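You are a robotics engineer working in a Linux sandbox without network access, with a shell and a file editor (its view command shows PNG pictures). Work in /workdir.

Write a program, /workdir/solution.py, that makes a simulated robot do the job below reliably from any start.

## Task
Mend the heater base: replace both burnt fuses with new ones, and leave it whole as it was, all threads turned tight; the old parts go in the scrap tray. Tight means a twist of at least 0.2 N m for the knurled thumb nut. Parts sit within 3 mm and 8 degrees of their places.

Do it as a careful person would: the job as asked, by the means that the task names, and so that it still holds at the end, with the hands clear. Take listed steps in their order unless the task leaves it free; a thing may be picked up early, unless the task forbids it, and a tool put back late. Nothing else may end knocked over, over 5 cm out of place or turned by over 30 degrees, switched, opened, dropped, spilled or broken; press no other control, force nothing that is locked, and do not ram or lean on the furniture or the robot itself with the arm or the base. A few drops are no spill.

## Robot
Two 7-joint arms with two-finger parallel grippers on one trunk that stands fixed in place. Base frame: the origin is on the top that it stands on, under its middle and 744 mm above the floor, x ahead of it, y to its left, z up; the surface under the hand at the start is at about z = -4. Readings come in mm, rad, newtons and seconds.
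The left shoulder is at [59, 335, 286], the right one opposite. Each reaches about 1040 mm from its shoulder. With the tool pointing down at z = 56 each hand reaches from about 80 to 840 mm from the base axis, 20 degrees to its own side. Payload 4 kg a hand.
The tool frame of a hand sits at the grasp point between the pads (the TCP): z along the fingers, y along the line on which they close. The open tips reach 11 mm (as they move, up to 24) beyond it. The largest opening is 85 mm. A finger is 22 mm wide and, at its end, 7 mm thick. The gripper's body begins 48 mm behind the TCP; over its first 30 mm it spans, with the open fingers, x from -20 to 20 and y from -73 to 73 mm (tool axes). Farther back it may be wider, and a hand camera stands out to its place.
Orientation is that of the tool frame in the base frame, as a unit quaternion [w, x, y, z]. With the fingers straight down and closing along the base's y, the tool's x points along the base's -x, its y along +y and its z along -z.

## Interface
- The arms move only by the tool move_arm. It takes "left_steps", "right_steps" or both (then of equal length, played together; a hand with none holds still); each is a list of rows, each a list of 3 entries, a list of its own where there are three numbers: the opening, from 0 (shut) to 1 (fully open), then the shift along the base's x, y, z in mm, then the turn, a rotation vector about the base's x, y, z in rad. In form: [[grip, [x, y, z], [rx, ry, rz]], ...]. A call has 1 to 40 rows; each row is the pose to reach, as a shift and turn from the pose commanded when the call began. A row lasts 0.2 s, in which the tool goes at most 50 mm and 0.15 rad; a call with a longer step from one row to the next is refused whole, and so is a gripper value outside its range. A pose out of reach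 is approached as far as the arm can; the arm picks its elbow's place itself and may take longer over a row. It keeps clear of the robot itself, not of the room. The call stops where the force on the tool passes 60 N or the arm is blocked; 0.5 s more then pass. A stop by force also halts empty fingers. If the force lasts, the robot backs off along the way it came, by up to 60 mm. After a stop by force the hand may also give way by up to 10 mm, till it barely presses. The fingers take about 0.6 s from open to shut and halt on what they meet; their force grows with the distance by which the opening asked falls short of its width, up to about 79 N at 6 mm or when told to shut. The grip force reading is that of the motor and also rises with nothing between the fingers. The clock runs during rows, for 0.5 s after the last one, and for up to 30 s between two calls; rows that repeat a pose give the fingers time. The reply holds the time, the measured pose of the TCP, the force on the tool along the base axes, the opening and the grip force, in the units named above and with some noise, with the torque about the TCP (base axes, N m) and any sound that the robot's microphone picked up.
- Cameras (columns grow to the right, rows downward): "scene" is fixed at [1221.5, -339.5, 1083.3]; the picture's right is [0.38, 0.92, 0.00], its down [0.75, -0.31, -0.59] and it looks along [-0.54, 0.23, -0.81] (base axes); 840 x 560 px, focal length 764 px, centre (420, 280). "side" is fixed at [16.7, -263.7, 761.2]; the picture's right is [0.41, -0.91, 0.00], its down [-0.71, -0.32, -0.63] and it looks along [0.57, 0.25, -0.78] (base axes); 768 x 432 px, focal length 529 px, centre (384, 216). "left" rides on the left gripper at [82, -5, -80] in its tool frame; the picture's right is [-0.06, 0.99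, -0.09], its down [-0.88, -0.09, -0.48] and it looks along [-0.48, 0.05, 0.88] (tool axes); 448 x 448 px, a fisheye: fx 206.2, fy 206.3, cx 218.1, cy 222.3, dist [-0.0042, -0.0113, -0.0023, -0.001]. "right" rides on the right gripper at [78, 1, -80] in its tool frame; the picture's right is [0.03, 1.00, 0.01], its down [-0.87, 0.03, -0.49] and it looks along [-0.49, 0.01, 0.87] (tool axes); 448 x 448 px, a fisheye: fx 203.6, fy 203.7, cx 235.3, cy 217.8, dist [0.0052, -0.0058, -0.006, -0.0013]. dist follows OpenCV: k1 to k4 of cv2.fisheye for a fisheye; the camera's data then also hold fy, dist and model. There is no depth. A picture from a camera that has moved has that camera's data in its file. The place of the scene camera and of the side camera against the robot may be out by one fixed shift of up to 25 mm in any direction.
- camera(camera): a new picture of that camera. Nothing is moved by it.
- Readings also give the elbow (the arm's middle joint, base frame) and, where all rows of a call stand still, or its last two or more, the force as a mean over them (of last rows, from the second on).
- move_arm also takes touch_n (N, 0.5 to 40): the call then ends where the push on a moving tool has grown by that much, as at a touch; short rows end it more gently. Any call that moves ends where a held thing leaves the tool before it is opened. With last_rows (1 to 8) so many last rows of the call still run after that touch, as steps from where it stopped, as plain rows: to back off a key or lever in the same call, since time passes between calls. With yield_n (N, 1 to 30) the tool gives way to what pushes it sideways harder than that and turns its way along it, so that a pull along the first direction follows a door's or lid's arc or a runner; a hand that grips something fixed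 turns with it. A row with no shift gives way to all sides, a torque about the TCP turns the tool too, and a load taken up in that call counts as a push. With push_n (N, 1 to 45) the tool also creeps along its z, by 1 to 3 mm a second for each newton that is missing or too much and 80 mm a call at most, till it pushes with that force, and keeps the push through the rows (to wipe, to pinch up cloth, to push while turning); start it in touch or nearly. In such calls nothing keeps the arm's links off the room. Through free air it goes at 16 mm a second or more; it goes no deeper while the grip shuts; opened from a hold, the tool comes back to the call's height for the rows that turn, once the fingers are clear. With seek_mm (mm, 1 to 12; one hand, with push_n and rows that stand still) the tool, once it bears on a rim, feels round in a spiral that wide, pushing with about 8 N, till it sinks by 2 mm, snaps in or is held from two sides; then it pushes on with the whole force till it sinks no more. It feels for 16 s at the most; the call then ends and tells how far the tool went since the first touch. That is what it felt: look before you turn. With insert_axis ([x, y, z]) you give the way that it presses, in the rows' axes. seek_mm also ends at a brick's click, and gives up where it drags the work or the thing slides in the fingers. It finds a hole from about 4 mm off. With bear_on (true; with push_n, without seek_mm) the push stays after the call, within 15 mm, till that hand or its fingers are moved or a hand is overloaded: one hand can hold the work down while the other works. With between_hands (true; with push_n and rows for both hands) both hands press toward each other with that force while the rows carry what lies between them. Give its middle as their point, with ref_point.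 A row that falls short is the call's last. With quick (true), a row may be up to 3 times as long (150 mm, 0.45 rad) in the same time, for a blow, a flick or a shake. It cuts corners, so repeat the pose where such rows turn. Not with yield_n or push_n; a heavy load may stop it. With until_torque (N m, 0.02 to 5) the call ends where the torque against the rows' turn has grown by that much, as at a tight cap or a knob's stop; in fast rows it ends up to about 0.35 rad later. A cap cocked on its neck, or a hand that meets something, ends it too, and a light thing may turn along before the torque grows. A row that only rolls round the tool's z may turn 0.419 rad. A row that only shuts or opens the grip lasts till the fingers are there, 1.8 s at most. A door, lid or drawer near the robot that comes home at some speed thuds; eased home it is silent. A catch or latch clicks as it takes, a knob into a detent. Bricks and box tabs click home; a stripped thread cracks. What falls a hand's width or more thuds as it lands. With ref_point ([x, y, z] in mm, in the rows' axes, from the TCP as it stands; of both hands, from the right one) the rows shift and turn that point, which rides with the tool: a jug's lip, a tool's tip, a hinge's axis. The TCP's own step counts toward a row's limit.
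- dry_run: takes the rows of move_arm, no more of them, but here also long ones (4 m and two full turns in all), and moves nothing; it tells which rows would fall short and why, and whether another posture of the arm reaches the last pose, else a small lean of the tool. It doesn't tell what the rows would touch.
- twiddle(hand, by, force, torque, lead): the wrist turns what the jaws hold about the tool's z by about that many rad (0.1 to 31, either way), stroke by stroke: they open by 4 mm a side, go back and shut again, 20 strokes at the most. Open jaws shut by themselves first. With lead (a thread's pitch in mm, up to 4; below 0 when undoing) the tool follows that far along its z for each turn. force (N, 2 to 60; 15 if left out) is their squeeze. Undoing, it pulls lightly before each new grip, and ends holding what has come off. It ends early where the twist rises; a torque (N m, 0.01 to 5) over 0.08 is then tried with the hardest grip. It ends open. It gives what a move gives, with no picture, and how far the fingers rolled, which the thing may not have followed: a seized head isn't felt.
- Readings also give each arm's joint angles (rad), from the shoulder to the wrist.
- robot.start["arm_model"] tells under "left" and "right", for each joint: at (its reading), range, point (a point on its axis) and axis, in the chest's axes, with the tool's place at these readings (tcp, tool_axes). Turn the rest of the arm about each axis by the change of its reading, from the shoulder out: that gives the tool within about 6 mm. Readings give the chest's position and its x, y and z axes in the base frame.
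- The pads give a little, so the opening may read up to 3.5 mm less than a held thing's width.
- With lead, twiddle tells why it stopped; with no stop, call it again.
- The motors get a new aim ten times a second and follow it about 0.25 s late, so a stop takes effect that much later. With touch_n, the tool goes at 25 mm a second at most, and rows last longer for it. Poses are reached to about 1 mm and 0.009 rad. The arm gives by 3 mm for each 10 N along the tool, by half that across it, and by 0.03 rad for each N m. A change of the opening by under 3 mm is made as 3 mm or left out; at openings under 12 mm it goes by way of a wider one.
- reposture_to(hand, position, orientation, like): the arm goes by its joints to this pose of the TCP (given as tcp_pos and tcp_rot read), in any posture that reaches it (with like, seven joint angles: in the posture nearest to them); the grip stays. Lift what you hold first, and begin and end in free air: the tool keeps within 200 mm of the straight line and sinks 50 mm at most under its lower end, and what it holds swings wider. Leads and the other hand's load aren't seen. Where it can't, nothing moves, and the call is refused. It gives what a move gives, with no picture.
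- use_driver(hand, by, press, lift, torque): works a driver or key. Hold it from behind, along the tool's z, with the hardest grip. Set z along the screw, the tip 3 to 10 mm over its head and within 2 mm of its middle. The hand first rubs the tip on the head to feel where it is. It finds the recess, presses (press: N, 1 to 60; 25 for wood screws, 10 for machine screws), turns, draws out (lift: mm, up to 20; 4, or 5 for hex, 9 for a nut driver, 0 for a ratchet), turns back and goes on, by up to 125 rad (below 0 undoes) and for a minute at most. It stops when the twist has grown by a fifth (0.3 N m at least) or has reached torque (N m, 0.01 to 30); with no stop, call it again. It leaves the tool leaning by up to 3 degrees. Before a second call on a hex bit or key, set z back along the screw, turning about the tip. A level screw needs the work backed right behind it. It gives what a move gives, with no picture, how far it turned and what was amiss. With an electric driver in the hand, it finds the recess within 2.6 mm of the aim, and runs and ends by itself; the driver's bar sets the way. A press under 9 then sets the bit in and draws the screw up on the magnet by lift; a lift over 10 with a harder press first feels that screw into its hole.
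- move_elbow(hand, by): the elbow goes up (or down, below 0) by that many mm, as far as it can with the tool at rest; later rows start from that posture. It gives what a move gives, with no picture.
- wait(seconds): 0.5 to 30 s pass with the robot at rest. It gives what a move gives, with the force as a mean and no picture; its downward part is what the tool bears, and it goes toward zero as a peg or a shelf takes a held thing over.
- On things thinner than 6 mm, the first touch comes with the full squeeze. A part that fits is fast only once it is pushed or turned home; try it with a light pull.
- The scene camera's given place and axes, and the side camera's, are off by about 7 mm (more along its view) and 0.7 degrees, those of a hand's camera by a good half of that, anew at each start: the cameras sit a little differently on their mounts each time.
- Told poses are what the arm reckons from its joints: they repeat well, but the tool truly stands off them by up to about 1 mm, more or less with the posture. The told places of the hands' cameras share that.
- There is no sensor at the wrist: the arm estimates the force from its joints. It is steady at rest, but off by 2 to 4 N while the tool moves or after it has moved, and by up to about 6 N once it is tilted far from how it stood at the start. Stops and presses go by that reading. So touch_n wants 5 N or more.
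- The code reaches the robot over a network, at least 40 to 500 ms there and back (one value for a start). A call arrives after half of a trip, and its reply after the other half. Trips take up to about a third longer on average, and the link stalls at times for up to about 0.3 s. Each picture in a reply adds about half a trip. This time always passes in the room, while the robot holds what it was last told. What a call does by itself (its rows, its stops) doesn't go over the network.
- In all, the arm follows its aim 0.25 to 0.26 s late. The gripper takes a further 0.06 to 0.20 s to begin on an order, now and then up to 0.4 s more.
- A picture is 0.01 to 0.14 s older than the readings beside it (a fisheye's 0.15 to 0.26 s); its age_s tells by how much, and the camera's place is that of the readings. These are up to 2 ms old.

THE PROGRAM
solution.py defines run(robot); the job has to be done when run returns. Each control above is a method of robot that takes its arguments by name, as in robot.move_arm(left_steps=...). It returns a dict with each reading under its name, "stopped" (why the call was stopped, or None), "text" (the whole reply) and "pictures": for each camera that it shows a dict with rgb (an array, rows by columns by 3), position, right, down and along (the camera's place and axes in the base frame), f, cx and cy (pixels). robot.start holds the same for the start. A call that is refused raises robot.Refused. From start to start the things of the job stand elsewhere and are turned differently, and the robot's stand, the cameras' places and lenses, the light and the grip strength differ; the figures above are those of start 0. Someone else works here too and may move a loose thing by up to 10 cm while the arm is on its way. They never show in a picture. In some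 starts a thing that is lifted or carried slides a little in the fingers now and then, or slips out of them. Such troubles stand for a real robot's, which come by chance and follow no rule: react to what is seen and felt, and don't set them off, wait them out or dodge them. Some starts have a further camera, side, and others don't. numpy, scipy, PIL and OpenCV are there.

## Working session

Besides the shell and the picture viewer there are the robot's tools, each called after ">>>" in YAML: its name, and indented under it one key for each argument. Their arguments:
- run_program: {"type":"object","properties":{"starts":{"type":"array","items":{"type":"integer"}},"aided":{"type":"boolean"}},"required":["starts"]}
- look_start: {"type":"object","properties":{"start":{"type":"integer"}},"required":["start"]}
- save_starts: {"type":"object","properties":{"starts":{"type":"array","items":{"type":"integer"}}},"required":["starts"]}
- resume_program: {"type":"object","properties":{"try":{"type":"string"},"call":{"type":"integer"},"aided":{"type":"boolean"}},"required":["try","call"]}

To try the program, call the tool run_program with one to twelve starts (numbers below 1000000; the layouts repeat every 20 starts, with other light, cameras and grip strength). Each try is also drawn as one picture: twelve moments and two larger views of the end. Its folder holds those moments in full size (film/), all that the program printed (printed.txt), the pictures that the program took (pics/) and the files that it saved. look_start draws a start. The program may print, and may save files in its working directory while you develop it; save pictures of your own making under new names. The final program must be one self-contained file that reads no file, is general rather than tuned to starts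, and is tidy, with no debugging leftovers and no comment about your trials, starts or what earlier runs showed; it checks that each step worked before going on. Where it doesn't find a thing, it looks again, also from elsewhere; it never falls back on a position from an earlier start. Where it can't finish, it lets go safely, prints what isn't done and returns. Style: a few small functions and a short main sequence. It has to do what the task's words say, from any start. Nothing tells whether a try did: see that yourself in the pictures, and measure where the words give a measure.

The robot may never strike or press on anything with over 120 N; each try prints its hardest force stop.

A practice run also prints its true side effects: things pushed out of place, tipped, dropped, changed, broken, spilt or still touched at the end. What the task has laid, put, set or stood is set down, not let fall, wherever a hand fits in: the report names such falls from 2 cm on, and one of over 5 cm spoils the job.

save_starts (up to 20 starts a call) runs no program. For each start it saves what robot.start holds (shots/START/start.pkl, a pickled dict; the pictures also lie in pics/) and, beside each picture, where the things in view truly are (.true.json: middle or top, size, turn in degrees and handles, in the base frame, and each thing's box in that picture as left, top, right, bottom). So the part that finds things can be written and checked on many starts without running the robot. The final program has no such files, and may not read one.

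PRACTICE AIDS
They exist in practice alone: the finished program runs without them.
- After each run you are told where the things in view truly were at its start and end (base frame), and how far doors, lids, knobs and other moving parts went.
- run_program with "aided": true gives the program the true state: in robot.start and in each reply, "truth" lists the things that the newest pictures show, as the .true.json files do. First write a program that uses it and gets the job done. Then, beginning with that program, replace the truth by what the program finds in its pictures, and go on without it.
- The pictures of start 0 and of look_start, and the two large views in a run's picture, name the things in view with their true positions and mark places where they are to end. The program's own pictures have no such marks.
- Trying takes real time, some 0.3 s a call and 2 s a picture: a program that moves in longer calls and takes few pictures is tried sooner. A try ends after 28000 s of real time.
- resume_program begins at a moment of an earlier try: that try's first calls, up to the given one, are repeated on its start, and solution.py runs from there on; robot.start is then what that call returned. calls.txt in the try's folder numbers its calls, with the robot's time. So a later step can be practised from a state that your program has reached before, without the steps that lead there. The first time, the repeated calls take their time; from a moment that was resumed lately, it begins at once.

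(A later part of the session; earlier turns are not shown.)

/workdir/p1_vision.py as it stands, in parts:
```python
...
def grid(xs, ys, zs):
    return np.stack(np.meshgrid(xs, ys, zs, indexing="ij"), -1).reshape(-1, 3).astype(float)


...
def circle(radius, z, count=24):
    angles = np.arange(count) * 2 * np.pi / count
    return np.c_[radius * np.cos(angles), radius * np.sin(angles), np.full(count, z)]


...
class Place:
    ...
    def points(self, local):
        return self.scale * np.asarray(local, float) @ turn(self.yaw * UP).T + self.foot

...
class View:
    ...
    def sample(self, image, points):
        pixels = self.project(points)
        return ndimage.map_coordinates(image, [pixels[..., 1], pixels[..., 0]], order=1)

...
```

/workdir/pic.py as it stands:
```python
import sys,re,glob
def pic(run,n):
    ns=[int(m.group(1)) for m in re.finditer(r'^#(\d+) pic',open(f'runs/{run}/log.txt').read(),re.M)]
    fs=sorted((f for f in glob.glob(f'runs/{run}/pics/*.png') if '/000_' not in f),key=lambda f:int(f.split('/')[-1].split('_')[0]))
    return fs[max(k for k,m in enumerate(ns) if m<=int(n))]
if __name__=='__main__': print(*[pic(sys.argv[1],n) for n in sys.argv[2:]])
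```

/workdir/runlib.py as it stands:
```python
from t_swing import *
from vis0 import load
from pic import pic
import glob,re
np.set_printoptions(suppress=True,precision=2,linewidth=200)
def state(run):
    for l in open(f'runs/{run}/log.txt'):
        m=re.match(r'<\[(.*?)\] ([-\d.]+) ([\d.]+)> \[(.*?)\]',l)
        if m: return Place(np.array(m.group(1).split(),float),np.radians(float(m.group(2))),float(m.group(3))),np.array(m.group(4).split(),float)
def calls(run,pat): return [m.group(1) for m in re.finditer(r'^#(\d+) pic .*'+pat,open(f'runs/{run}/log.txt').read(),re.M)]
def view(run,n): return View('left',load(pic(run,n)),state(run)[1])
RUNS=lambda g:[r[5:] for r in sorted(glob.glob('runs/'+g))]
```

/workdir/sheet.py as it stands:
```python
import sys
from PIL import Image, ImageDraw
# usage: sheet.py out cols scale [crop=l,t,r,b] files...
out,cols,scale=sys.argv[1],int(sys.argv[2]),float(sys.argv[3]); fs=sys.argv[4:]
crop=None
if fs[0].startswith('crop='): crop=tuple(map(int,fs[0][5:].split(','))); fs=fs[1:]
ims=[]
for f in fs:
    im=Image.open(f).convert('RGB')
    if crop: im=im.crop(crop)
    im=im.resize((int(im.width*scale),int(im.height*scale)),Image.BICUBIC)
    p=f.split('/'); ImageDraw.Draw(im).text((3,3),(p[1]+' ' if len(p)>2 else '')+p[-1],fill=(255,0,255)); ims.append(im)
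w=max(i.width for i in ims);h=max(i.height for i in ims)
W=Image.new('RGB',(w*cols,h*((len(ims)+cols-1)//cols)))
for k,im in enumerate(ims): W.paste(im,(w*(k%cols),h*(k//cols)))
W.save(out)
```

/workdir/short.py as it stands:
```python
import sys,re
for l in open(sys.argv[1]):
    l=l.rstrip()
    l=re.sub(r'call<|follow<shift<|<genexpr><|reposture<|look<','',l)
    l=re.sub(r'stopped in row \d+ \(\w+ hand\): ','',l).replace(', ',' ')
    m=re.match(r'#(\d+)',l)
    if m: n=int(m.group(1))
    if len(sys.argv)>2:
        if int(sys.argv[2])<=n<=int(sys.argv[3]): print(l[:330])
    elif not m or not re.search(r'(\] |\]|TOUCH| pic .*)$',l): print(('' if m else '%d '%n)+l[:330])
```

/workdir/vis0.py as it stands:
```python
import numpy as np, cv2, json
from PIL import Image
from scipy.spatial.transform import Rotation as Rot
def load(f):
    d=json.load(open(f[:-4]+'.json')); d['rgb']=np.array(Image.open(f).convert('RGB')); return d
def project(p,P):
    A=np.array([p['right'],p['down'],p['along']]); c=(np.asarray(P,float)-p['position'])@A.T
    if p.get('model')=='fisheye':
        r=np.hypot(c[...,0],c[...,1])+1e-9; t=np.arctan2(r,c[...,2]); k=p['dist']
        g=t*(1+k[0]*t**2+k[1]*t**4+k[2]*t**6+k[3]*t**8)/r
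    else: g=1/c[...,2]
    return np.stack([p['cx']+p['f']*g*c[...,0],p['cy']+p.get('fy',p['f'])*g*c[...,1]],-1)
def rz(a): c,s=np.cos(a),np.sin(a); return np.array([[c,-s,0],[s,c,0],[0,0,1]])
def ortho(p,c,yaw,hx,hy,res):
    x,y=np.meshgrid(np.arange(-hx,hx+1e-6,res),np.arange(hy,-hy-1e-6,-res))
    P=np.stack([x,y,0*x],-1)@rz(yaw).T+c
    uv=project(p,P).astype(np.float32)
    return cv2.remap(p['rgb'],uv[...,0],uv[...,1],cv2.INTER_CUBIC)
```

>>> run_program:
  starts: [64,65,66,67,68,70,71,72,74,75,77,79]
  aided: true

```text
start 64: the program ran to its end; ended at 930 s after 419 calls; force stops 0; side effects: none; picture: runs/018_start64/film.png
truly, at the start (base frame, mm): clamp bar middle [290.0, 80.0, 38.0], turned -139.0 degrees; new fuse middle [526.0, 295.0, 2.0], turned 7.0 degrees; new fuse middle [494.0, 106.0, 2.0], turned -4.0 degrees; knurled thumb nut middle [290.0, 80.0, 51.0], turned 46.0 degrees; burnt fuse middle [275.0, 98.0, 33.0], turned -139.0 degrees; scrap tray top [146.0, -54.0, -2.0], turned -132.0 degrees; leaflet middle [517.0, -80.0, 135.0], turned -141.0 degrees; coffee maker heater base middle [315.0, 102.0, 32.0], turned -139.0 degrees; scrap tray middle [146.0, -54.0, 9.0], turned -132.0 degrees
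truly, at the end (base frame, mm): clamp bar middle [289.0, 80.0, 38.0], turned -140.0 degrees; new fuse middle [304.0, 63.0, 33.0], turned 40.0 degrees; new fuse middle [274.0, 98.0, 32.0], turned 40.0 degrees; knurled thumb nut middle [289.0, 80.0, 51.0], turned -148.0 degrees; burnt fuse middle [162.0, -65.0, 6.0], turned -150.0 degrees; burnt fuse middle [131.0, -39.0, 6.0], turned 120.0 degrees; scrap tray top [146.0, -54.0, -2.0], turned -132.0 degrees; coffee maker heater base middle [315.0, 102.0, 32.0], turned -140.0 degrees; scrap tray middle [146.0, -54.0, 9.0], turned -132.0 degrees; leaflet middle [517.0, -80.0, 135.0], turned -141.0 degrees
#277 clamp bar: it did not go into its seat

start 65: the program ran to its end; ended at 1043 s after 455 calls; force stops 0; side effects: none; picture: runs/018_start65/film.png
truly, at the start (base frame, mm): clamp bar middle [336.0, 182.0, 49.0], turned -136.0 degrees; new fuse middle [355.0, 399.0, 8.0], turned 42.0 degrees; new fuse middle [524.0, 420.0, 8.0], turned -61.0 degrees; knurled thumb nut middle [336.0, 183.0, 63.0], turned -136.0 degrees; burnt fuse middle [318.0, 201.0, 42.0], turned -136.0 degrees; scrap tray top [139.0, 127.0, 2.0], turned -117.0 degrees; leaflet middle [476.0, 27.0, 122.0], turned -141.0 degrees; coffee maker heater base middle [363.0, 209.0, 42.0], turned -136.0 degrees; scrap tray middle [139.0, 127.0, 13.0], turned -117.0 degrees
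truly, at the end (base frame, mm): clamp bar middle [334.0, 183.0, 49.0], turned -137.0 degrees; new fuse middle [317.0, 201.0, 42.0], turned 44.0 degrees; new fuse middle [353.0, 164.0, 42.0], turned -136.0 degrees; knurled thumb nut middle [335.0, 183.0, 63.0], turned 18.0 degrees; burnt fuse middle [158.0, 119.0, 12.0], turned -150.0 degrees; burnt fuse middle [113.0, 140.0, 12.0], turned -150.0 degrees; scrap tray top [139.0, 127.0, 2.0], turned -117.0 degrees; coffee maker heater base middle [362.0, 209.0, 42.0], turned -136.0 degrees; leaflet middle [476.0, 27.0, 122.0], turned -141.0 degrees; scrap tray middle [139.0, 127.0, 13.0], turned -117.0 degrees

start 66: the program ran to its end; ended at 850 s after 434 calls; force stops 0; side effects: none; picture: runs/018_start66/film.png
truly, at the start (base frame, mm): clamp bar middle [348.0, 89.0, 44.0], turned -144.0 degrees; new fuse middle [638.0, 25.0, 8.0], turned 123.0 degrees; new fuse middle [565.0, 120.0, 8.0], turned 33.0 degrees; knurled thumb nut middle [348.0, 89.0, 59.0], turned 86.0 degrees; scrap tray top [226.0, -47.0, 3.0], turned -110.0 degrees; leaflet middle [461.0, -182.0, 125.0], turned -134.0 degrees; coffee maker heater base middle [375.0, 108.0, 38.0], turned -144.0 degrees; scrap tray middle [226.0, -47.0, 14.0], turned -110.0 degrees
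truly, at the end (base frame, mm): clamp bar middle [347.0, 89.0, 44.0], turned -144.0 degrees; new fuse middle [334.0, 107.0, 39.0], turned -144.0 degrees; new fuse middle [361.0, 70.0, 39.0], turned 36.0 degrees; knurled thumb nut middle [348.0, 89.0, 57.0], turned -117.0 degrees; burnt fuse middle [249.0, -51.0, 12.0], turned 180.0 degrees; burnt fuse middle [205.0, -34.0, 12.0], turned -150.0 degrees; scrap tray top [226.0, -47.0, 3.0], turned -110.0 degrees; coffee maker heater base middle [375.0, 109.0, 38.0], turned -144.0 degrees; scrap tray middle [226.0, -47.0, 14.0], turned -110.0 degrees; leaflet middle [461.0, -182.0, 125.0], turned -134.0 degrees

start 67: the program ran to its end; ended at 773 s after 399 calls; force stops 0; side effects: none; picture: runs/018_start67/film.png
truly, at the start (base frame, mm): clamp bar middle [418.0, 41.0, 42.0], turned -167.0 degrees; new fuse middle [604.0, 158.0, 4.0], turned 100.0 degrees; new fuse middle [452.0, -70.0, 4.0], turned -173.0 degrees; knurled thumb nut middle [418.0, 41.0, 58.0], turned 122.0 degrees; burnt fuse middle [412.0, 65.0, 36.0], turned -167.0 degrees; scrap tray top [173.0, -61.0, -1.0], turned -163.0 degrees; leaflet middle [460.0, -217.0, 134.0], turned -164.0 degrees; coffee maker heater base middle [452.0, 49.0, 36.0], turned -167.0 degrees; scrap tray middle [173.0, -61.0, 10.0], turned -163.0 degrees
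truly, at the end (base frame, mm): clamp bar middle [418.0, 41.0, 42.0], turned -167.0 degrees; new fuse middle [413.0, 65.0, 36.0], turned 12.0 degrees; new fuse middle [423.0, 18.0, 36.0], turned -167.0 degrees; knurled thumb nut middle [418.0, 42.0, 56.0], turned 108.0 degrees; burnt fuse middle [182.0, -88.0, 8.0], turned 180.0 degrees; burnt fuse middle [170.0, -40.0, 8.0], turned -180.0 degrees; scrap tray top [173.0, -61.0, -1.0], turned -163.0 degrees; coffee maker heater base middle [452.0, 49.0, 36.0], turned -168.0 degrees; leaflet middle [460.0, -217.0, 134.0], turned -164.0 degrees; scrap tray middle [173.0, -61.0, 10.0], turned -163.0 degrees

start 68: the program ran to its end; ended at 848 s after 444 calls; force stops 0; side effects: none; picture: runs/018_start68/film.png
truly, at the start (base frame, mm): clamp bar middle [206.0, 4.0, 45.0], turned -133.0 degrees; new fuse middle [191.0, 293.0, 6.0], turned 170.0 degrees; new fuse middle [258.0, 236.0, 6.0], turned 50.0 degrees; knurled thumb nut middle [206.0, 4.0, 58.0], turned -133.0 degrees; burnt fuse middle [189.0, 21.0, 39.0], turned -133.0 degrees; burnt fuse middle [224.0, -13.0, 39.0], turned -133.0 degrees; scrap tray top [90.0, -108.0, 1.0], turned -133.0 degrees; leaflet middle [363.0, -182.0, 124.0], turned -149.0 degrees; coffee maker heater base middle [231.0, 30.0, 38.0], turned -133.0 degrees; scrap tray middle [90.0, -108.0, 12.0], turned -133.0 degrees
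truly, at the end (base frame, mm): clamp bar middle [207.0, 5.0, 45.0], turned -134.0 degrees; new fuse middle [189.0, 21.0, 39.0], turned 46.0 degrees; new fuse middle [224.0, -12.0, 39.0], turned 46.0 degrees; knurled thumb nut middle [206.0, 4.0, 58.0], turned -59.0 degrees; burnt fuse middle [109.0, -119.0, 10.0], turned 150.0 degrees; burnt fuse middle [78.0, -88.0, 10.0], turned -89.0 degrees; scrap tray top [90.0, -108.0, 1.0], turned -133.0 degrees; coffee maker heater base middle [231.0, 30.0, 38.0], turned -134.0 degrees; scrap tray middle [90.0, -108.0, 12.0], turned -133.0 degrees; leaflet middle [363.0, -182.0, 124.0], turned -149.0 degrees

start 70: the program ran to its end; ended at 872 s after 424 calls; force stops 0; side effects: none; picture: runs/018_start70/film.png
truly, at the start (base frame, mm): clamp bar middle [332.0, 84.0, 37.0], turned -132.0 degrees; new fuse middle [295.0, -27.0, 1.0], turned -104.0 degrees; new fuse middle [602.0, 280.0, 1.0], turned 148.0 degrees; knurled thumb nut middle [332.0, 84.0, 50.0], turned -132.0 degrees; burnt fuse middle [315.0, 99.0, 31.0], turned -132.0 degrees; scrap tray top [151.0, -99.0, -4.0], turned -103.0 degrees; leaflet middle [609.0, -1.0, 118.0], turned -128.0 degrees; coffee maker heater base middle [354.0, 109.0, 31.0], turned -132.0 degrees; scrap tray middle [151.0, -99.0, 7.0], turned -103.0 degrees
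truly, at the end (base frame, mm): clamp bar middle [331.0, 84.0, 37.0], turned -132.0 degrees; new fuse middle [314.0, 99.0, 31.0], turned -132.0 degrees; new fuse middle [348.0, 68.0, 32.0], turned -132.0 degrees; knurled thumb nut middle [332.0, 84.0, 50.0], turned 121.0 degrees; burnt fuse middle [173.0, -97.0, 5.0], turned -150.0 degrees; burnt fuse middle [130.0, -83.0, 5.0], turned 150.0 degrees; scrap tray top [151.0, -99.0, -4.0], turned -103.0 degrees; coffee maker heater base middle [354.0, 109.0, 31.0], turned -132.0 degrees; leaflet middle [609.0, -1.0, 118.0], turned -128.0 degrees; scrap tray middle [151.0, -99.0, 7.0], turned -103.0 degrees

start 71: the program ran to its end; ended at 858 s after 446 calls; force stops 0; side effects: none; picture: runs/018_start71/film.png
truly, at the start (base frame, mm): clamp bar middle [232.0, 56.0, 49.0], turned -122.0 degrees; new fuse middle [393.0, 223.0, 9.0], turned -70.0 degrees; new fuse middle [387.0, 61.0, 9.0], turned -74.0 degrees; knurled thumb nut middle [232.0, 56.0, 65.0], turned -164.0 degrees; burnt fuse middle [253.0, 43.0, 43.0], turned -122.0 degrees; scrap tray top [95.0, -122.0, 4.0], turned -157.0 degrees; leaflet middle [495.0, -42.0, 140.0], turned -123.0 degrees; coffee maker heater base middle [251.0, 88.0, 42.0], turned -122.0 degrees; scrap tray middle [95.0, -122.0, 15.0], turned -157.0 degrees
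truly, at the end (base frame, mm): clamp bar middle [232.0, 57.0, 49.0], turned -122.0 degrees; new fuse middle [210.0, 71.0, 42.0], turned -122.0 degrees; new fuse middle [253.0, 44.0, 43.0], turned -122.0 degrees; knurled thumb nut middle [232.0, 57.0, 63.0], turned -90.0 degrees; burnt fuse middle [106.0, -140.0, 13.0], turned 150.0 degrees; burnt fuse middle [91.0, -99.0, 13.0], turned 90.0 degrees; scrap tray top [95.0, -122.0, 4.0], turned -157.0 degrees; coffee maker heater base middle [251.0, 88.0, 42.0], turned -122.0 degrees; leaflet middle [495.0, -42.0, 140.0], turned -123.0 degrees; scrap tray middle [95.0, -122.0, 15.0], turned -157.0 degrees
#254 new fuse: it did not go into its seat
#281 new fuse: it did not go into its seat

start 72: the program ran to its end; ended at 802 s after 389 calls; force stops 0; side effects: none; picture: runs/018_start72/film.png
truly, at the start (base frame, mm): clamp bar middle [476.0, -21.0, 42.0], turned -7.0 degrees; new fuse middle [193.0, 118.0, 1.0], turned -55.0 degrees; new fuse middle [221.0, 11.0, 1.0], turned 89.0 degrees; knurled thumb nut middle [476.0, -21.0, 56.0], turned -7.0 degrees; burnt fuse middle [473.0, -47.0, 35.0], turned -7.0 degrees; scrap tray top [725.0, -144.0, -4.0], turned 11.0 degrees; leaflet middle [595.0, 226.0, 120.0], turned 3.0 degrees; coffee maker heater base middle [439.0, -17.0, 35.0], turned -7.0 degrees; scrap tray middle [725.0, -144.0, 7.0], turned 11.0 degrees
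truly, at the end (base frame, mm): clamp bar middle [477.0, -23.0, 42.0], turned -8.0 degrees; new fuse middle [480.0, 4.0, 35.0], turned -8.0 degrees; new fuse middle [473.0, -47.0, 35.0], turned 172.0 degrees; knurled thumb nut middle [476.0, -22.0, 56.0], turned -2.0 degrees; burnt fuse middle [735.0, -172.0, 5.0], turned -60.0 degrees; burnt fuse middle [720.0, -120.0, 5.0], turned -60.0 degrees; scrap tray top [725.0, -144.0, -4.0], turned 11.0 degrees; coffee maker heater base middle [439.0, -17.0, 35.0], turned -8.0 degrees; leaflet middle [595.0, 226.0, 120.0], turned 3.0 degrees; scrap tray middle [725.0, -144.0, 7.0], turned 11.0 degrees

start 74: the program ran to its end; ended at 895 s after 429 calls; force stops 0; side effects: none; picture: runs/018_start74/film.png
truly, at the start (base frame, mm): clamp bar middle [224.0, 199.0, 40.0], turned -99.0 degrees; new fuse middle [298.0, 398.0, 5.0], turned -23.0 degrees; new fuse middle [241.0, 419.0, 5.0], turned 175.0 degrees; knurled thumb nut middle [224.0, 199.0, 54.0], turned 43.0 degrees; burnt fuse middle [202.0, 203.0, 35.0], turned -99.0 degrees; scrap tray top [178.0, 22.0, 0.0], turned -77.0 degrees; leaflet middle [511.0, 114.0, 120.0], turned -95.0 degrees; scrap tray middle [178.0, 22.0, 12.0], turned -77.0 degrees; coffee maker heater base middle [229.0, 231.0, 34.0], turned -99.0 degrees
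truly, at the end (base frame, mm): clamp bar middle [223.0, 200.0, 40.0], turned -100.0 degrees; new fuse middle [245.0, 196.0, 35.0], turned -100.0 degrees; new fuse middle [201.0, 203.0, 34.0], turned 81.0 degrees; knurled thumb nut middle [223.0, 199.0, 53.0], turned 114.0 degrees; burnt fuse middle [202.0, 34.0, 9.0], turned -120.0 degrees; burnt fuse middle [161.0, 16.0, 9.0], turned -120.0 degrees; scrap tray top [178.0, 22.0, 0.0], turned -77.0 degrees; coffee maker heater base middle [229.0, 232.0, 34.0], turned -99.0 degrees; scrap tray middle [178.0, 22.0, 12.0], turned -77.0 degrees; leaflet middle [511.0, 114.0, 120.0], turned -95.0 degrees

start 75: the program ran to its end; ended at 1097 s after 472 calls; force stops 0; side effects: none; picture: runs/018_start75/film.png
truly, at the start (base frame, mm): clamp bar middle [302.0, 256.0, 42.0], turned -90.0 degrees; new fuse middle [321.0, 591.0, 5.0], turned 98.0 degrees; new fuse middle [174.0, 418.0, 5.0], turned -102.0 degrees; knurled thumb nut middle [302.0, 256.0, 56.0], turned 79.0 degrees; scrap tray top [238.0, 20.0, 1.0], turned -93.0 degrees; scrap tray middle [238.0, 20.0, 13.0], turned -93.0 degrees; leaflet middle [549.0, 267.0, 128.0], turned -102.0 degrees; coffee maker heater base middle [302.0, 289.0, 35.0], turned -90.0 degrees
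truly, at the end (base frame, mm): clamp bar middle [302.0, 256.0, 41.0], turned -90.0 degrees; new fuse middle [279.0, 256.0, 36.0], turned -90.0 degrees; new fuse middle [324.0, 256.0, 36.0], turned 89.0 degrees; knurled thumb nut middle [302.0, 256.0, 54.0], turned 110.0 degrees; burnt fuse middle [260.0, 22.0, 10.0], turned -60.0 degrees; burnt fuse middle [211.0, 25.0, 10.0], turned -60.0 degrees; scrap tray top [238.0, 20.0, 1.0], turned -93.0 degrees; coffee maker heater base middle [302.0, 290.0, 35.0], turned -91.0 degrees; leaflet middle [549.0, 267.0, 128.0], turned -102.0 degrees; scrap tray middle [238.0, 20.0, 13.0], turned -93.0 degrees
#302 new fuse: it did not go into its seat

start 77: the program ran to its end; ended at 485 s after 234 calls; force stops 0; side effects: none; picture: runs/018_start77/film.png
truly, at the start (base frame, mm): clamp bar middle [263.0, 127.0, 40.0], turned -91.0 degrees; new fuse middle [287.0, 349.0, 3.0], turned -13.0 degrees; new fuse middle [139.0, 173.0, 3.0], turned -82.0 degrees; knurled thumb nut middle [263.0, 127.0, 54.0], turned 154.0 degrees; burnt fuse middle [239.0, 127.0, 34.0], turned -91.0 degrees; scrap tray top [161.0, -109.0, -2.0], turned -87.0 degrees; leaflet middle [475.0, -9.0, 132.0], turned -91.0 degrees; coffee maker heater base middle [263.0, 161.0, 33.0], turned -91.0 degrees; scrap tray middle [161.0, -109.0, 9.0], turned -87.0 degrees
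truly, at the end (base frame, mm): 
#136 thumb nut: it slipped out of the fingers
#159 thumb nut: the fingers missed it
#172 thumb nut: the fingers missed it
#185 thumb nut: the fingers missed it
#197 thumb nut: the fingers missed it
#209 thumb nut: the fingers missed it
#222 thumb nut: the fingers missed it
#234 thumb nut: the fingers missed it
#234 stopped, as the thumb nut could not be moved; not done: set_aside thumb nut, set_aside clamp bar, scrap burnt fuse, scrap burnt fuse, insert new fuse, insert new fuse, insert clamp bar, screw_on thumb nut

start 79: the program ran to its end; ended at 984 s after 453 calls; force stops 0; side effects: none; picture: runs/018_start79/film.png
truly, at the start (base frame, mm): clamp bar middle [254.0, 248.0, 44.0], turned -98.0 degrees; new fuse middle [264.0, 438.0, 7.0], turned 16.0 degrees; new fuse middle [223.0, 574.0, 7.0], turned 78.0 degrees; knurled thumb nut middle [254.0, 248.0, 57.0], turned -98.0 degrees; scrap tray top [194.0, -27.0, 3.0], turned -114.0 degrees; leaflet middle [478.0, 228.0, 123.0], turned -110.0 degrees; scrap tray middle [194.0, -27.0, 14.0], turned -114.0 degrees; coffee maker heater base middle [259.0, 282.0, 38.0], turned -98.0 degrees
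truly, at the end (base frame, mm): clamp bar middle [254.0, 249.0, 44.0], turned -98.0 degrees; new fuse middle [231.0, 252.0, 38.0], turned 82.0 degrees; new fuse middle [277.0, 245.0, 39.0], turned -98.0 degrees; knurled thumb nut middle [254.0, 248.0, 57.0], turned 135.0 degrees; burnt fuse middle [218.0, -34.0, 11.0], turned -150.0 degrees; burnt fuse middle [171.0, -13.0, 11.0], turned -150.0 degrees; scrap tray top [194.0, -27.0, 3.0], turned -114.0 degrees; coffee maker heater base middle [259.0, 282.0, 38.0], turned -98.0 degrees; leaflet middle [478.0, 228.0, 123.0], turned -110.0 degrees; scrap tray middle [194.0, -27.0, 14.0], turned -114.0 degrees
```

```bash
cd /workdir; python short.py runs/018_start77/log.txt 128 173 | cut -c1-220; grep -h -E "^(proud|groove|twists)" runs/018_*/log.txt | tr '\n' ';'
```

```text
#128 r screw t324 [262.1 127.1 74.1] F [0.0 0.2 0.2] Mz -0.05 w 39.7 0.1 q3,7 [0.255 -0.789]
#129 r follow<grip<stroke t325 [262.3 127.0 74.5] F [0.0 0.3 0.3] Mz -0.05 w 25.6 52.2 q3,7 [0.255 -0.787]
#130 r screw t329 [262.0 126.9 74.6] F [1.2 1.2 -1.3] Mz 0.04 w 25.6 51.9 q3,7 [-0.298 0.766]
#131 r comes_off t331 [261.7 126.5 82.1] F [0.1 0.3 -0.8] Mz 0.02 w 25.6 51.6 q3,7 [-0.302 0.766]
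#132 pic right comes_off<unscrew<unseat
lift test 0.54 0.22
#133 r follow<rise<unscrew t333 [262.1 127.2 127.7] F [1.1 -0.4 -2.9] Mz -0.01 w 25.6 51.5 q3,7 [-0.307 0.803]
#134 pic scene fixed_views<free_spots<set_aside<move
#135 pic side fixed_views<free_spots<set_aside<move
#136 r travel<approach t336 [280.6 -2.0 74.6] F [-0.4 -0.8 -0.9] Mz 0.01 w 0.0 42.4 q3,7 [-0.042 0.663] stopped (right hand): the held thing left the tool; the commanded pose is now the measured one
>>> thumb nut: it slipped out of the fingers
#137 r travel<approach t339 [284.2 85.4 126.6] F [1.6 -0.5 0.1] Mz -0.07 w 0.0 41.8 q3,7 [-0.061 1.307]
#138 r travel<approach t342 [261.7 160.4 194.4] F [-0.4 -1.6 -0.8] Mz -0.03 w 0.0 41.6 q3,7 [-0.051 1.983]
#139 pic right look_round<rummage<findings
#140 r travel<approach t349 [262.2 160.2 194.2] F [-0.7 -1.1 -1.6] Mz 0.12 w 0.0 41.9 q3,7 [-0.01 0.014]
#141 pic right look_round<rummage<findings
#142 r travel<approach t356 [261.3 160.3 193.8] F [1.0 0.7 1.5] Mz 0.09 w 0.0 41.8 q3,7 [0.03 -1.972]
#143 pic right look_round<rummage<findings
rummage 0.0011207357
#144 r travel<approach t359 [259.8 84.3 150.2] F [0.0 0.8 -0.5] Mz 0.07 w 0.0 41.7 q3,7 [0.0 -1.527]
#145 r travel<approach t361 [241.0 -2.1 114.1] F [0.3 0.0 -2.9] Mz -0.07 w 0.0 41.3 q3,7 [-0.005 -1.068]
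#146 pic right close_findings<locate
#147 r travel<approach t364 [206.4 2.2 113.9] F [1.8 0.1 0.4] Mz 0.07 w 0.0 41.3 q3,7 [-0.012 -0.642]
#148 pic right close_findings<locate
close thumb nut <[241.77  24.14  -6.  ] 167.6 0.965> 0.63 ERR [0.77 2.14] 28 tilt 180
#149 r follow<grip<take_loose t366 [206.7 2.3 113.9] F [1.8 0.1 0.4] Mz 0.07 w 40.0 0.0 q3,7 [-0.012 -0.642]
#150 r travel<approach t369 [241.2 24.5 76.0] F [-0.3 0.3 -1.7] Mz 0.04 w 40.0 0.1 q3,7 [-0.023 0.236]
#151 pic right take_loose<take<move
again thumb nut <[241.09  26.69  -6.  ] 176.3 0.965> 0.44 ERR [0.09 4.69] 36 tilt 180
#152 r follow<grip<grasp t371 [241.9 24.8 76.1] F [-0.1 0.8 -2.1] Mz 0.08 w 36.8 0.0 q3,7 [-0.023 0.237]
#153 r <genexpr> t372 [240.6 26.0 45.8] F [0.6 -0.3 1.8] Mz 0.11 w 36.8 0.1 q3,7 [-0.024 0.232]
#154 r <genexpr> t374 [241.7 27.0 36.6] F [0.2 -1.0 -0.2] Mz 0.16 w 36.8 0.1 q3,7 [-0.023 0.232]
#155 r <genexpr> t376 [241.4 27.1 28.5] F [0.8 -0.4 0.5] Mz 0.1 w 36.8 0.2 q3,7 [-0.024 0.23] TOUCH
#156 r grasp t376 [241.0 26.9 29.7] F [0.3 -0.2 -1.2] Mz 0.09 w 36.8 0.0 q3,7 [-0.023 0.229]
#157 r follow<grip<grasp t378 [241.2 26.7 29.9] F [0.7 -0.4 -2.0] Mz 0.04 w 20.8 0.1 q3,7 [-0.014 0.22]
#158 r follow<grip<release t379 [241.2 26.7 29.9] F [0.8 -0.4 -2.0] Mz 0.05 w 32.0 0.0 q3,7 [-0.014 0.22]
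#159 r follow<rise<release t381 [240.8 25.8 85.1] F [2.5 -0.2 -1.1] Mz 0.01 w 32.0 0.1 q3,7 [-0.026 0.222]
>>> thumb nut: the fingers missed it
#160 r travel<approach t383 [221.9 -10.1 114.0] F [1.5 0.1 -0.5] Mz 0.08 w 32.0 0.0 q3,7 [-0.007 -0.054]
#161 pic right close_findings<locate
close thumb nut <[240.5   23.17  -6.  ] -4.7 0.965> 0.83 ERR [-0.5   1.17] 35 tilt 180
#162 r follow<grip<take_loose t384 [221.9 -10.5 113.7] F [0.9 0.2 -0.6] Mz 0.09 w 40.0 0.0 q3,7 [-0.009 -0.052]
#163 r travel<approach t387 [240.9 23.5 76.0] F [-0.5 0.1 -0.4] Mz 0.03 w 40.0 0.1 q3,7 [-0.002 0.396]
#164 pic right take_loose<take<move
again thumb nut <[240.58  26.53  -6.  ] -4.4 0.965> 0.37 ERR [-0.42  4.53] 36 tilt 180
#165 r follow<grip<grasp t388 [240.7 23.2 75.9] F [-0.5 0.0 -0.4] Mz 0.02 w 36.8 0.0 q3,7 [-0.002 0.394]
#166 r <genexpr> t390 [240.0 26.5 46.3] F [1.8 -0.1 0.5] Mz 0.09 w 36.8 0.1 q3,7 [-0.003 0.387]
#167 r <genexpr> t391 [241.0 26.5 36.4] F [0.8 -1.0 0.8] Mz 0.08 w 36.8 0.0 q3,7 [-0.002 0.382]
#168 r <genexpr> t393 [241.0 26.7 28.3] F [0.1 -1.0 0.5] Mz 0.05 w 36.8 0.4 q3,7 [-0.009 0.386] TOUCH
#169 r grasp t394 [241.1 26.5 29.7] F [0.7 -0.9 -0.3] Mz 0.05 w 36.8 0.0 q3,7 [-0.01 0.391]
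#170 r follow<grip<grasp t396 [241.2 26.6 29.8] F [0.7 -0.9 -0.1] Mz 0.04 w 20.8 0.1 q3,7 [-0.01 0.391]
#171 r follow<grip<release t397 [241.2 26.6 29.8] F [0.6 -0.9 -0.2] Mz 0.04 w 32.0 0.1 q3,7 [-0.01 0.391]
#172 r follow<rise<release t398 [240.4 25.8 85.3] F [0.3 -0.5 -1.6] Mz 0.0 w 32.0 0.0 q3,7 [-0.017 0.386]
>>> thumb nut: the fingers missed it
#173 r travel<approach t400 [240.5 -16.6 114.4] F [0.6 -0.6 -2.6] Mz 0.01 w 32.0 0.0 q3,7 [-0.051 0.496]
groove 0.0;groove 0.0;groove 0.0;twists [ 0.13 -0.06  0.09  0.27  0.22  0.16  0.22  0.28  0.34  0.43  0.52  0.6 ];proud 1.1;groove 0.0;groove 0.0;groove 0.0;groove 0.0;twists [0.12 0.01 0.21 0.51 0.62 0.61];proud 0.7;groove 0.0;groove 0.0;groove 0.0;twists [0.24 0.27 0.28 0.49 0.48 0.51 0.45 0.42 0.38 0.42 0.33 0.14];twists [0.16 0.15 0.16 0.44 0.48 0.52 0.42 0.44 0.47 0.32 0.29 0.16];proud 0.8;groove 0.0;groove 0.0;twists [ 0.07  0.11 -0.03  0.59  0.54  0.4 ];proud 0.7;groove 0.0;groove 0.0;groove 0.0;groove 0.0;twists [-0.16 -0.13 -0.03  0.31  0.24  0.31];proud 0.5;groove 0.1;groove 0.0;groove 0.0;groove 0.0;twists [ 0.08 -0.12 -0.03  0.28  0.25  0.3   0.21  0.21  0.2   0.16  0.04 -0.08];proud 0.5;groove 0.0;groove 0.0;groove 0.0;groove 0.0;twists [0.11 0.12 0.02 0.37 0.44 0.77];proud 0.5;groove 0.01;groove 0.0;twists [-0.09 -0.1  -0.1   0.4   0.45  0.42];proud 1.0;groove 0.0;groove 0.0;groove 0.0;groove 0.0;twists [0.   0.   0.09 0.33 0.28 0.36 0.48 0.35 0.34 0.44 0.52];proud 0.7;groove 0.0;groove 0.0;groove 0.0;groove 0.0;groove 0.0;twists [0.09 0.13 0.18 0.61 0.66 0.8 ];proud 0.7;groove 0.0;groove 0.0;groove 0.0;groove 0.0;twists [-0.06 -0.04  0.18  0.39  0.62  0.42];proud 1.1;
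```

View /workdir/runs/018_start77/film.png

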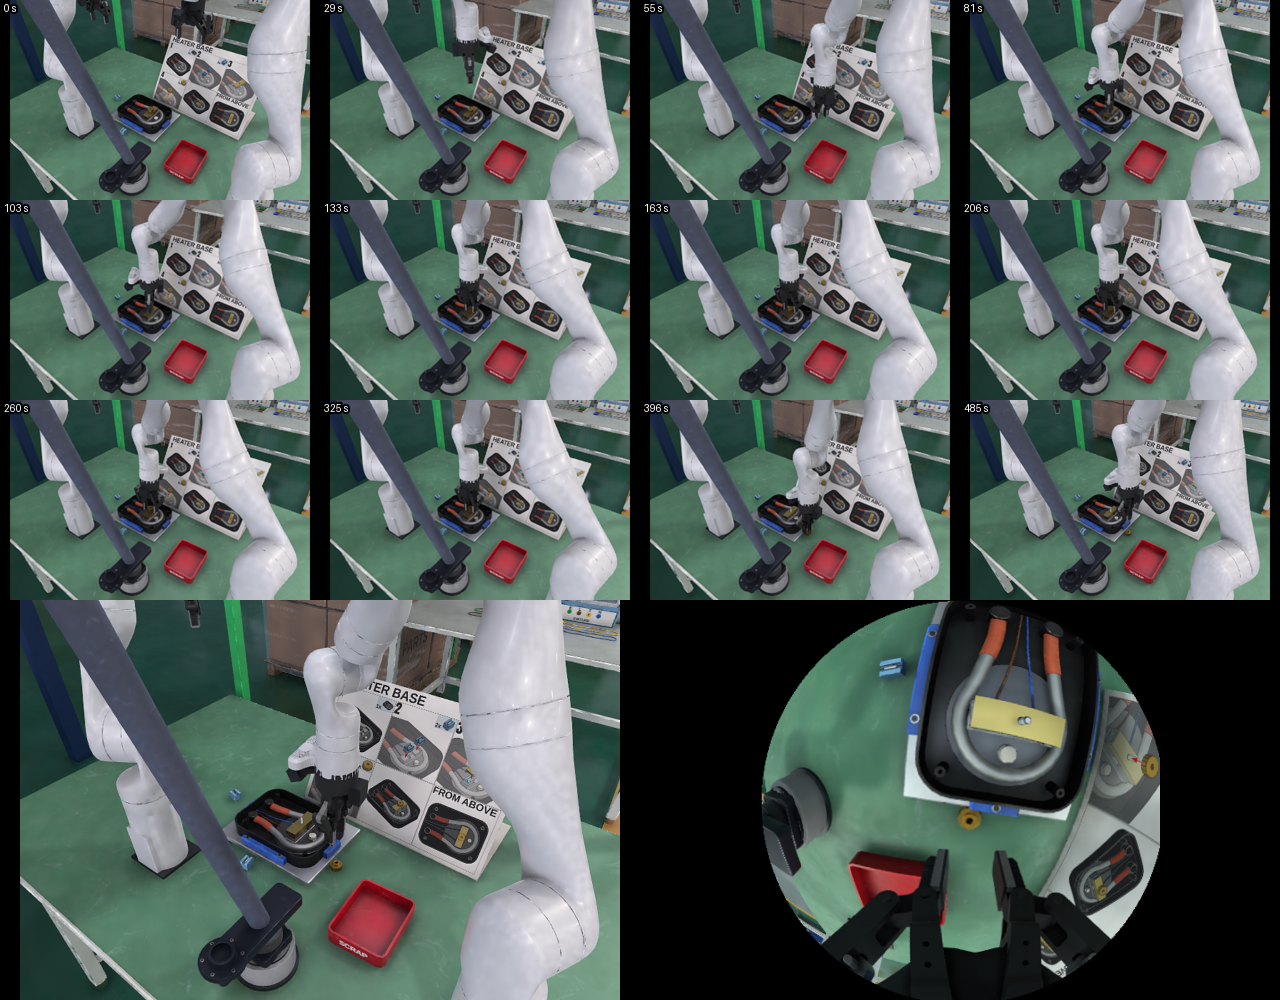

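```bash
cd /workdir; python sheet.py tmp/a.png 4 2.5 crop=150,150,330,330 $(python pic.py 018_start77 146 148 151 161) $(python pic.py 018_start79 $(grep -B1 -E "^(close|again) thumb" runs/018_start79/log.txt | grep -o "^#[0-9]*" | tr -d '#')) $(python pic.py 018_start72 $(grep -B1 -E "^(close|again) thumb" runs/018_start72/log.txt | grep -o "^#[0-9]*" | tr -d '#')); grep -h -E "^(close|again) thumb" runs/018_start6*/log.txt; for s in 64 71 75; do echo $s; python short.py runs/018_start$s/log.txt | grep -E "fit|seated|again|>>>|heater \[" | tail -n +6| cut -c1-120; done
```

```text
close thumb nut <[185.93 177.8   -6.2 ] -132.9 0.940> 0.65 ERR [ 1.93 -2.2 ] -46 tilt 0
again thumb nut <[183.81 179.81  -6.2 ] -130.3 0.940> 0.59 ERR [-0.19 -0.19] -43 tilt 0
close thumb nut <[232.33 300.81  -1.1 ] 3.0 1.064> 0.8 ERR [-0.67 -0.19] 89 tilt 0
again thumb nut <[231.67 301.61  -1.1 ] -0.5 1.064> 0.56 ERR [-1.33  0.61] 85 tilt 0
close thumb nut <[280.75 228.7   -0.6 ] 6.0 0.950> 0.86 ERR [-0.25 -0.3 ] -80 tilt 0
again thumb nut <[279.96 230.12  -0.6 ] 13.6 0.950> 0.59 ERR [-1.04  1.12] -72 tilt 0
close thumb nut <[376.04 181.7   -4.7 ] -152.9 1.003> 0.74 ERR [-0.96  1.7 ] 33 tilt 0
again thumb nut <[377.01 178.9   -4.7 ] -154.5 1.003> 0.53 ERR [ 0.01 -1.1 ] 32 tilt 0
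close thumb nut <[352.41 155.86  -2.6 ] -69.9 1.004> 0.75 ERR [ 0.41 -0.14] 14 tilt 0
again thumb nut <[353.15 156.52  -2.6 ] -55.0 1.004> 0.49 ERR [1.15 0.52] 29 tilt 0
64
215 heater [-0.15 -0.57] 0.69
218 fit new fuse [0.25 0.2  0.12]
221 seated new fuse [ 0.83 -1.55  0.  ] 0.3 0.4
227 again new fuse <[525.87 295.28  -6.2 ] -172.9 0.940> 0.77 ERR [-0.13  0.28] 0 tilt 0
246 again new fuse <[519.73 155.92  -6.2 ] 154.9 0.940> 0.91 ERR [-0.27 -0.08] -2 tilt 0
255 heater [-0.19  0.8 ] 0.72
258 fit new fuse [-0.27 -0.68  0.32]
261 seated new fuse [0.33 0.16 0.  ] 2.1 0.47
266 again clamp bar <[280.01 251.99  -6.2 ] -170.0 0.940> 0.97 ERR [ 0.01 -0.01] 0 tilt 0
274 heater [ 0.01 -0.24] 0.65
277 fit clamp bar [-0.55 -0.02  2.66]
277 >>> clamp bar: it did not go into its seat
291 again clamp bar <[280.58 252.76  -6.2 ] -170.0 0.940> 0.96 ERR [ 0.58 -0.24] 0 tilt 0
299 heater [ 0.04 -0.09] 0.66
302 fit clamp bar [-0.69 -0.51  0.37]
305 seated clamp bar [0.59 0.89 0.  ] -0.4 0.99
310 again thumb nut <[183.81 179.81  -6.2 ] -130.3 0.940> 0.59 ERR [-0.19 -0.19] -43 tilt 0
318 heater [ 0.77 -0.21] 0.64
321 fit thumb nut [-1.54 -0.36  5.98]
71
232 heater [-0.12 -0.26] 0.66
235 fit new fuse [-0.03  0.78  0.39]
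238 seated new fuse [-0.78  1.6   0.  ] -1.2 0.62
243 again new fuse <[388.27  61.49  -0.3 ] -73.6 1.041> 0.89 ERR [1.27 0.49] 0 tilt 0
251 heater [-0.08  0.1 ] 0.68
254 fit new fuse [-0.17  0.5   4.09]
254 >>> new fuse: it did not go into its seat
269 again new fuse <[447.91 204.16  -0.3 ] 89.6 1.041> 0.84 ERR [ 0.91 -0.84] 1 tilt 0
278 heater [0.04 0.48] 0.65
281 fit new fuse [-0.14  0.27  3.7 ]
281 >>> new fuse: it did not go into its seat
296 again new fuse <[446.88 203.73  -0.3 ] -90.9 1.041> 0.91 ERR [ 0.88 -0.27] 0 tilt 0
305 heater [-0.09 -0.5 ] 0.67
308 fit new fuse [0.03 0.13 0.39]
311 seated new fuse [0.32 1.23 0.  ] 0.9 0.35
317 again clamp bar <[208.24 300.9   -0.3 ] 178.9 1.041> 0.89 ERR [ 0.24 -0.1 ] 1 tilt 0
326 heater [-0.09 -0.52] 0.68
329 fit clamp bar [-0.27  0.23  0.23]
332 seated clamp bar [-0.14  0.51  0.  ] 0.4 0.86
338 again thumb nut <[303.33 275.66  -0.3 ] 70.2 1.041> 0.52 ERR [-0.67  0.66] 34 tilt 0
347 heater [0.73 0.9 ] 0.69
350 fit thumb nut [-0.57 -0.29  6.74]
75
246 again new fuse <[373.36 -57.8   -2.3 ] 157.4 0.946> 0.87 ERR [-0.64  1.2 ] -1 tilt 0
255 heater [-0.12 -0.48] 0.7
258 fit new fuse [-0.06  0.28  0.62]
261 seated new fuse [0.44 0.96 0.  ] -0.4 0.4
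266 again new fuse <[173.35 418.58  -2.3 ] -102.2 0.946> 0.7 ERR [-0.65  0.58] -0 tilt 0
288 again new fuse <[420.63 -63.98  -2.3 ] 139.9 0.946> 0.89 ERR [-0.37  1.02] 1 tilt 0
299 heater [-0.05  0.4 ] 0.65
302 fit new fuse [-0.18  0.82  2.81]
302 >>> new fuse: it did not go into its seat
319 again new fuse <[423.65 -60.89  -2.3 ] -88.5 0.946> 0.87 ERR [-0.35  0.11] 2 tilt 0
330 heater [-0.27 -0.15] 0.66
333 fit new fuse [-0.14 -0.11  2.22]
336 seated new fuse [0.25 0.33 0.  ] -3.4 0.55
342 again clamp bar <[159.92 180.08  -2.3 ] -59.8 0.946> 0.97 ERR [-1.08  0.08] 0 tilt 0
350 heater [ 0.22 -0.08] 0.67
353 fit clamp bar [-0.37  0.65  0.3 ]
356 seated clamp bar [-0.42  0.27  0.  ] 0.3 1.0
361 again thumb nut <[351.52 107.89  -2.3 ] 75.8 0.946> 0.61 ERR [-1.48  0.89] -24 tilt 0
369 heater [0.36 0.01] 0.7
372 fit thumb nut [-0.79  0.41  5.94]
```

View /workdir/tmp/a.png

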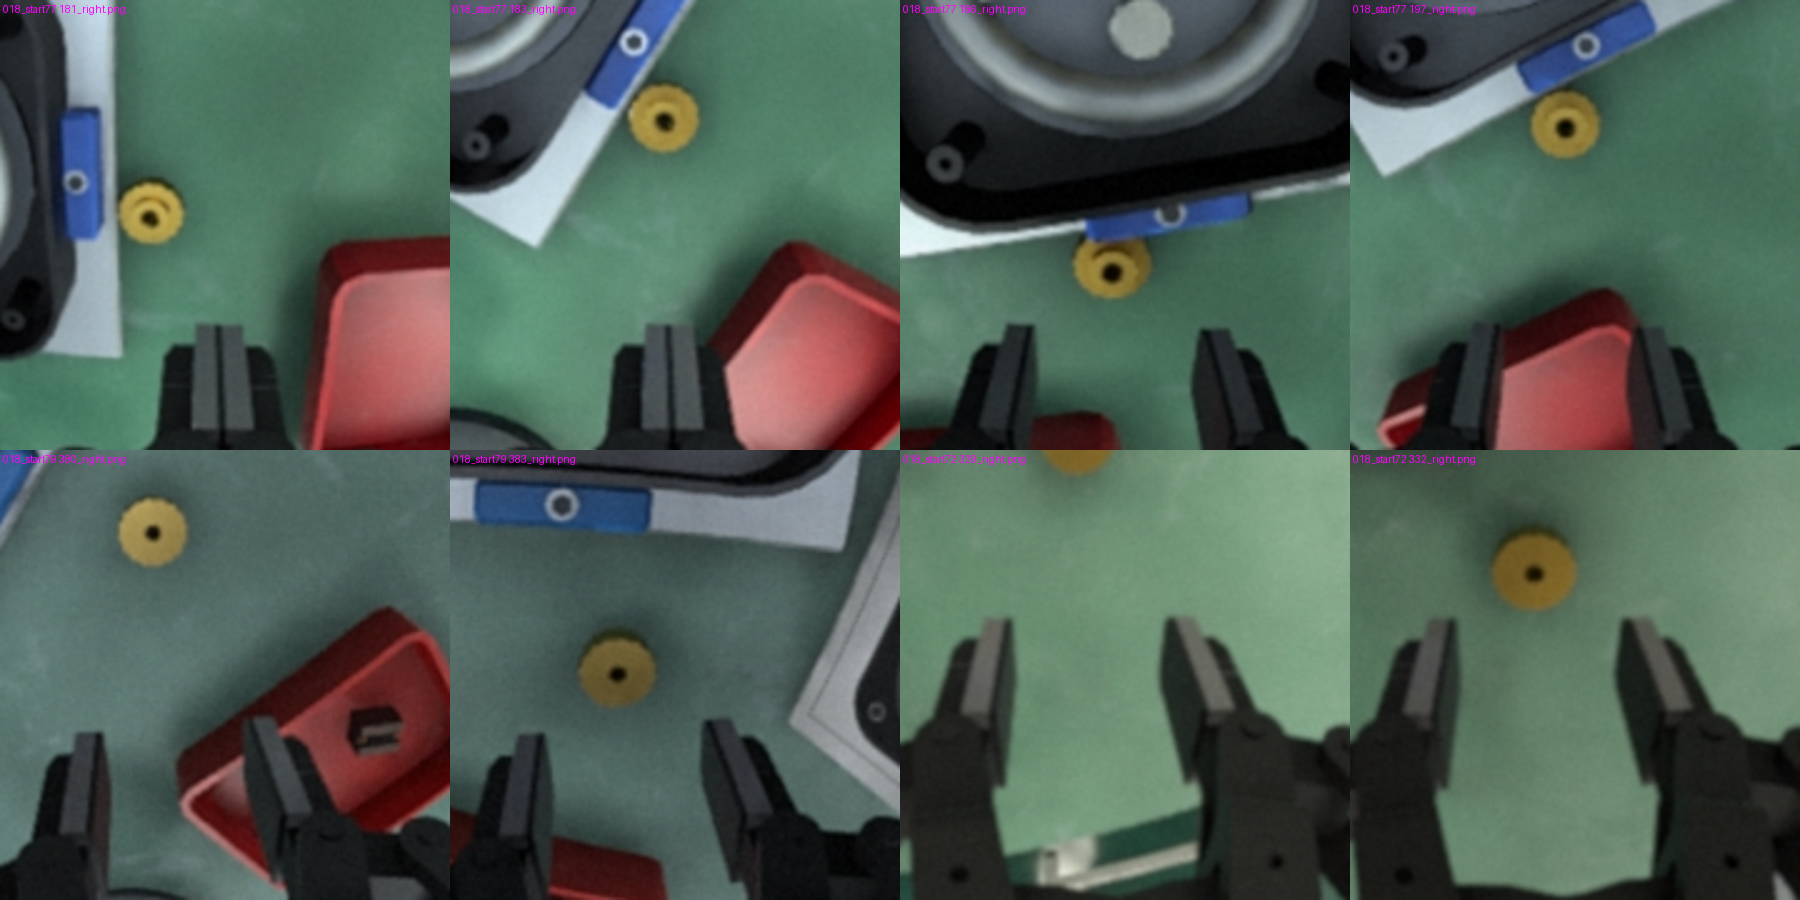

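```bash
cd /workdir
cat > t_ortho.py <<'E'
from runlib import *
tiles=[]
for run,k,z in (('018_start79',1,26),('018_start72',3,26),('018_start67',0,12),('018_start67',1,24)):
    H,_=state(run); v=view(run,calls(run,'measure')[k])
    xs,ys=np.arange(-175,105,1/3),np.arange(-110,110,1/3)
    P=H.points(grid(xs,ys,z)); im=np.stack([v.sample(v.rgb[...,c],P) for c in range(3)],1).reshape(len(xs),len(ys),3).transpose(1,0,2)
    im=(255*(im/255)**.6).astype(np.uint8).copy()
    for x in range(-160,101,20):
        cv2.putText(im,str(x),((x+175)*3-10,12),0,.4,(255,255,0))
        for y in range(-100,101,20): cv2.circle(im,((x+175)*3,(y+110)*3),1,(255,255,0),-1)
    for y in range(-100,101,20): cv2.putText(im,str(y),(0,(y+110)*3+4),0,.4,(255,255,0))
    tiles.append(im)
cv2.imwrite('tmp/o.png',np.vstack([np.hstack(tiles[:2]),np.hstack(tiles[2:])])[...,::-1])
E
python t_ortho.py
```

```text
(no output)
```

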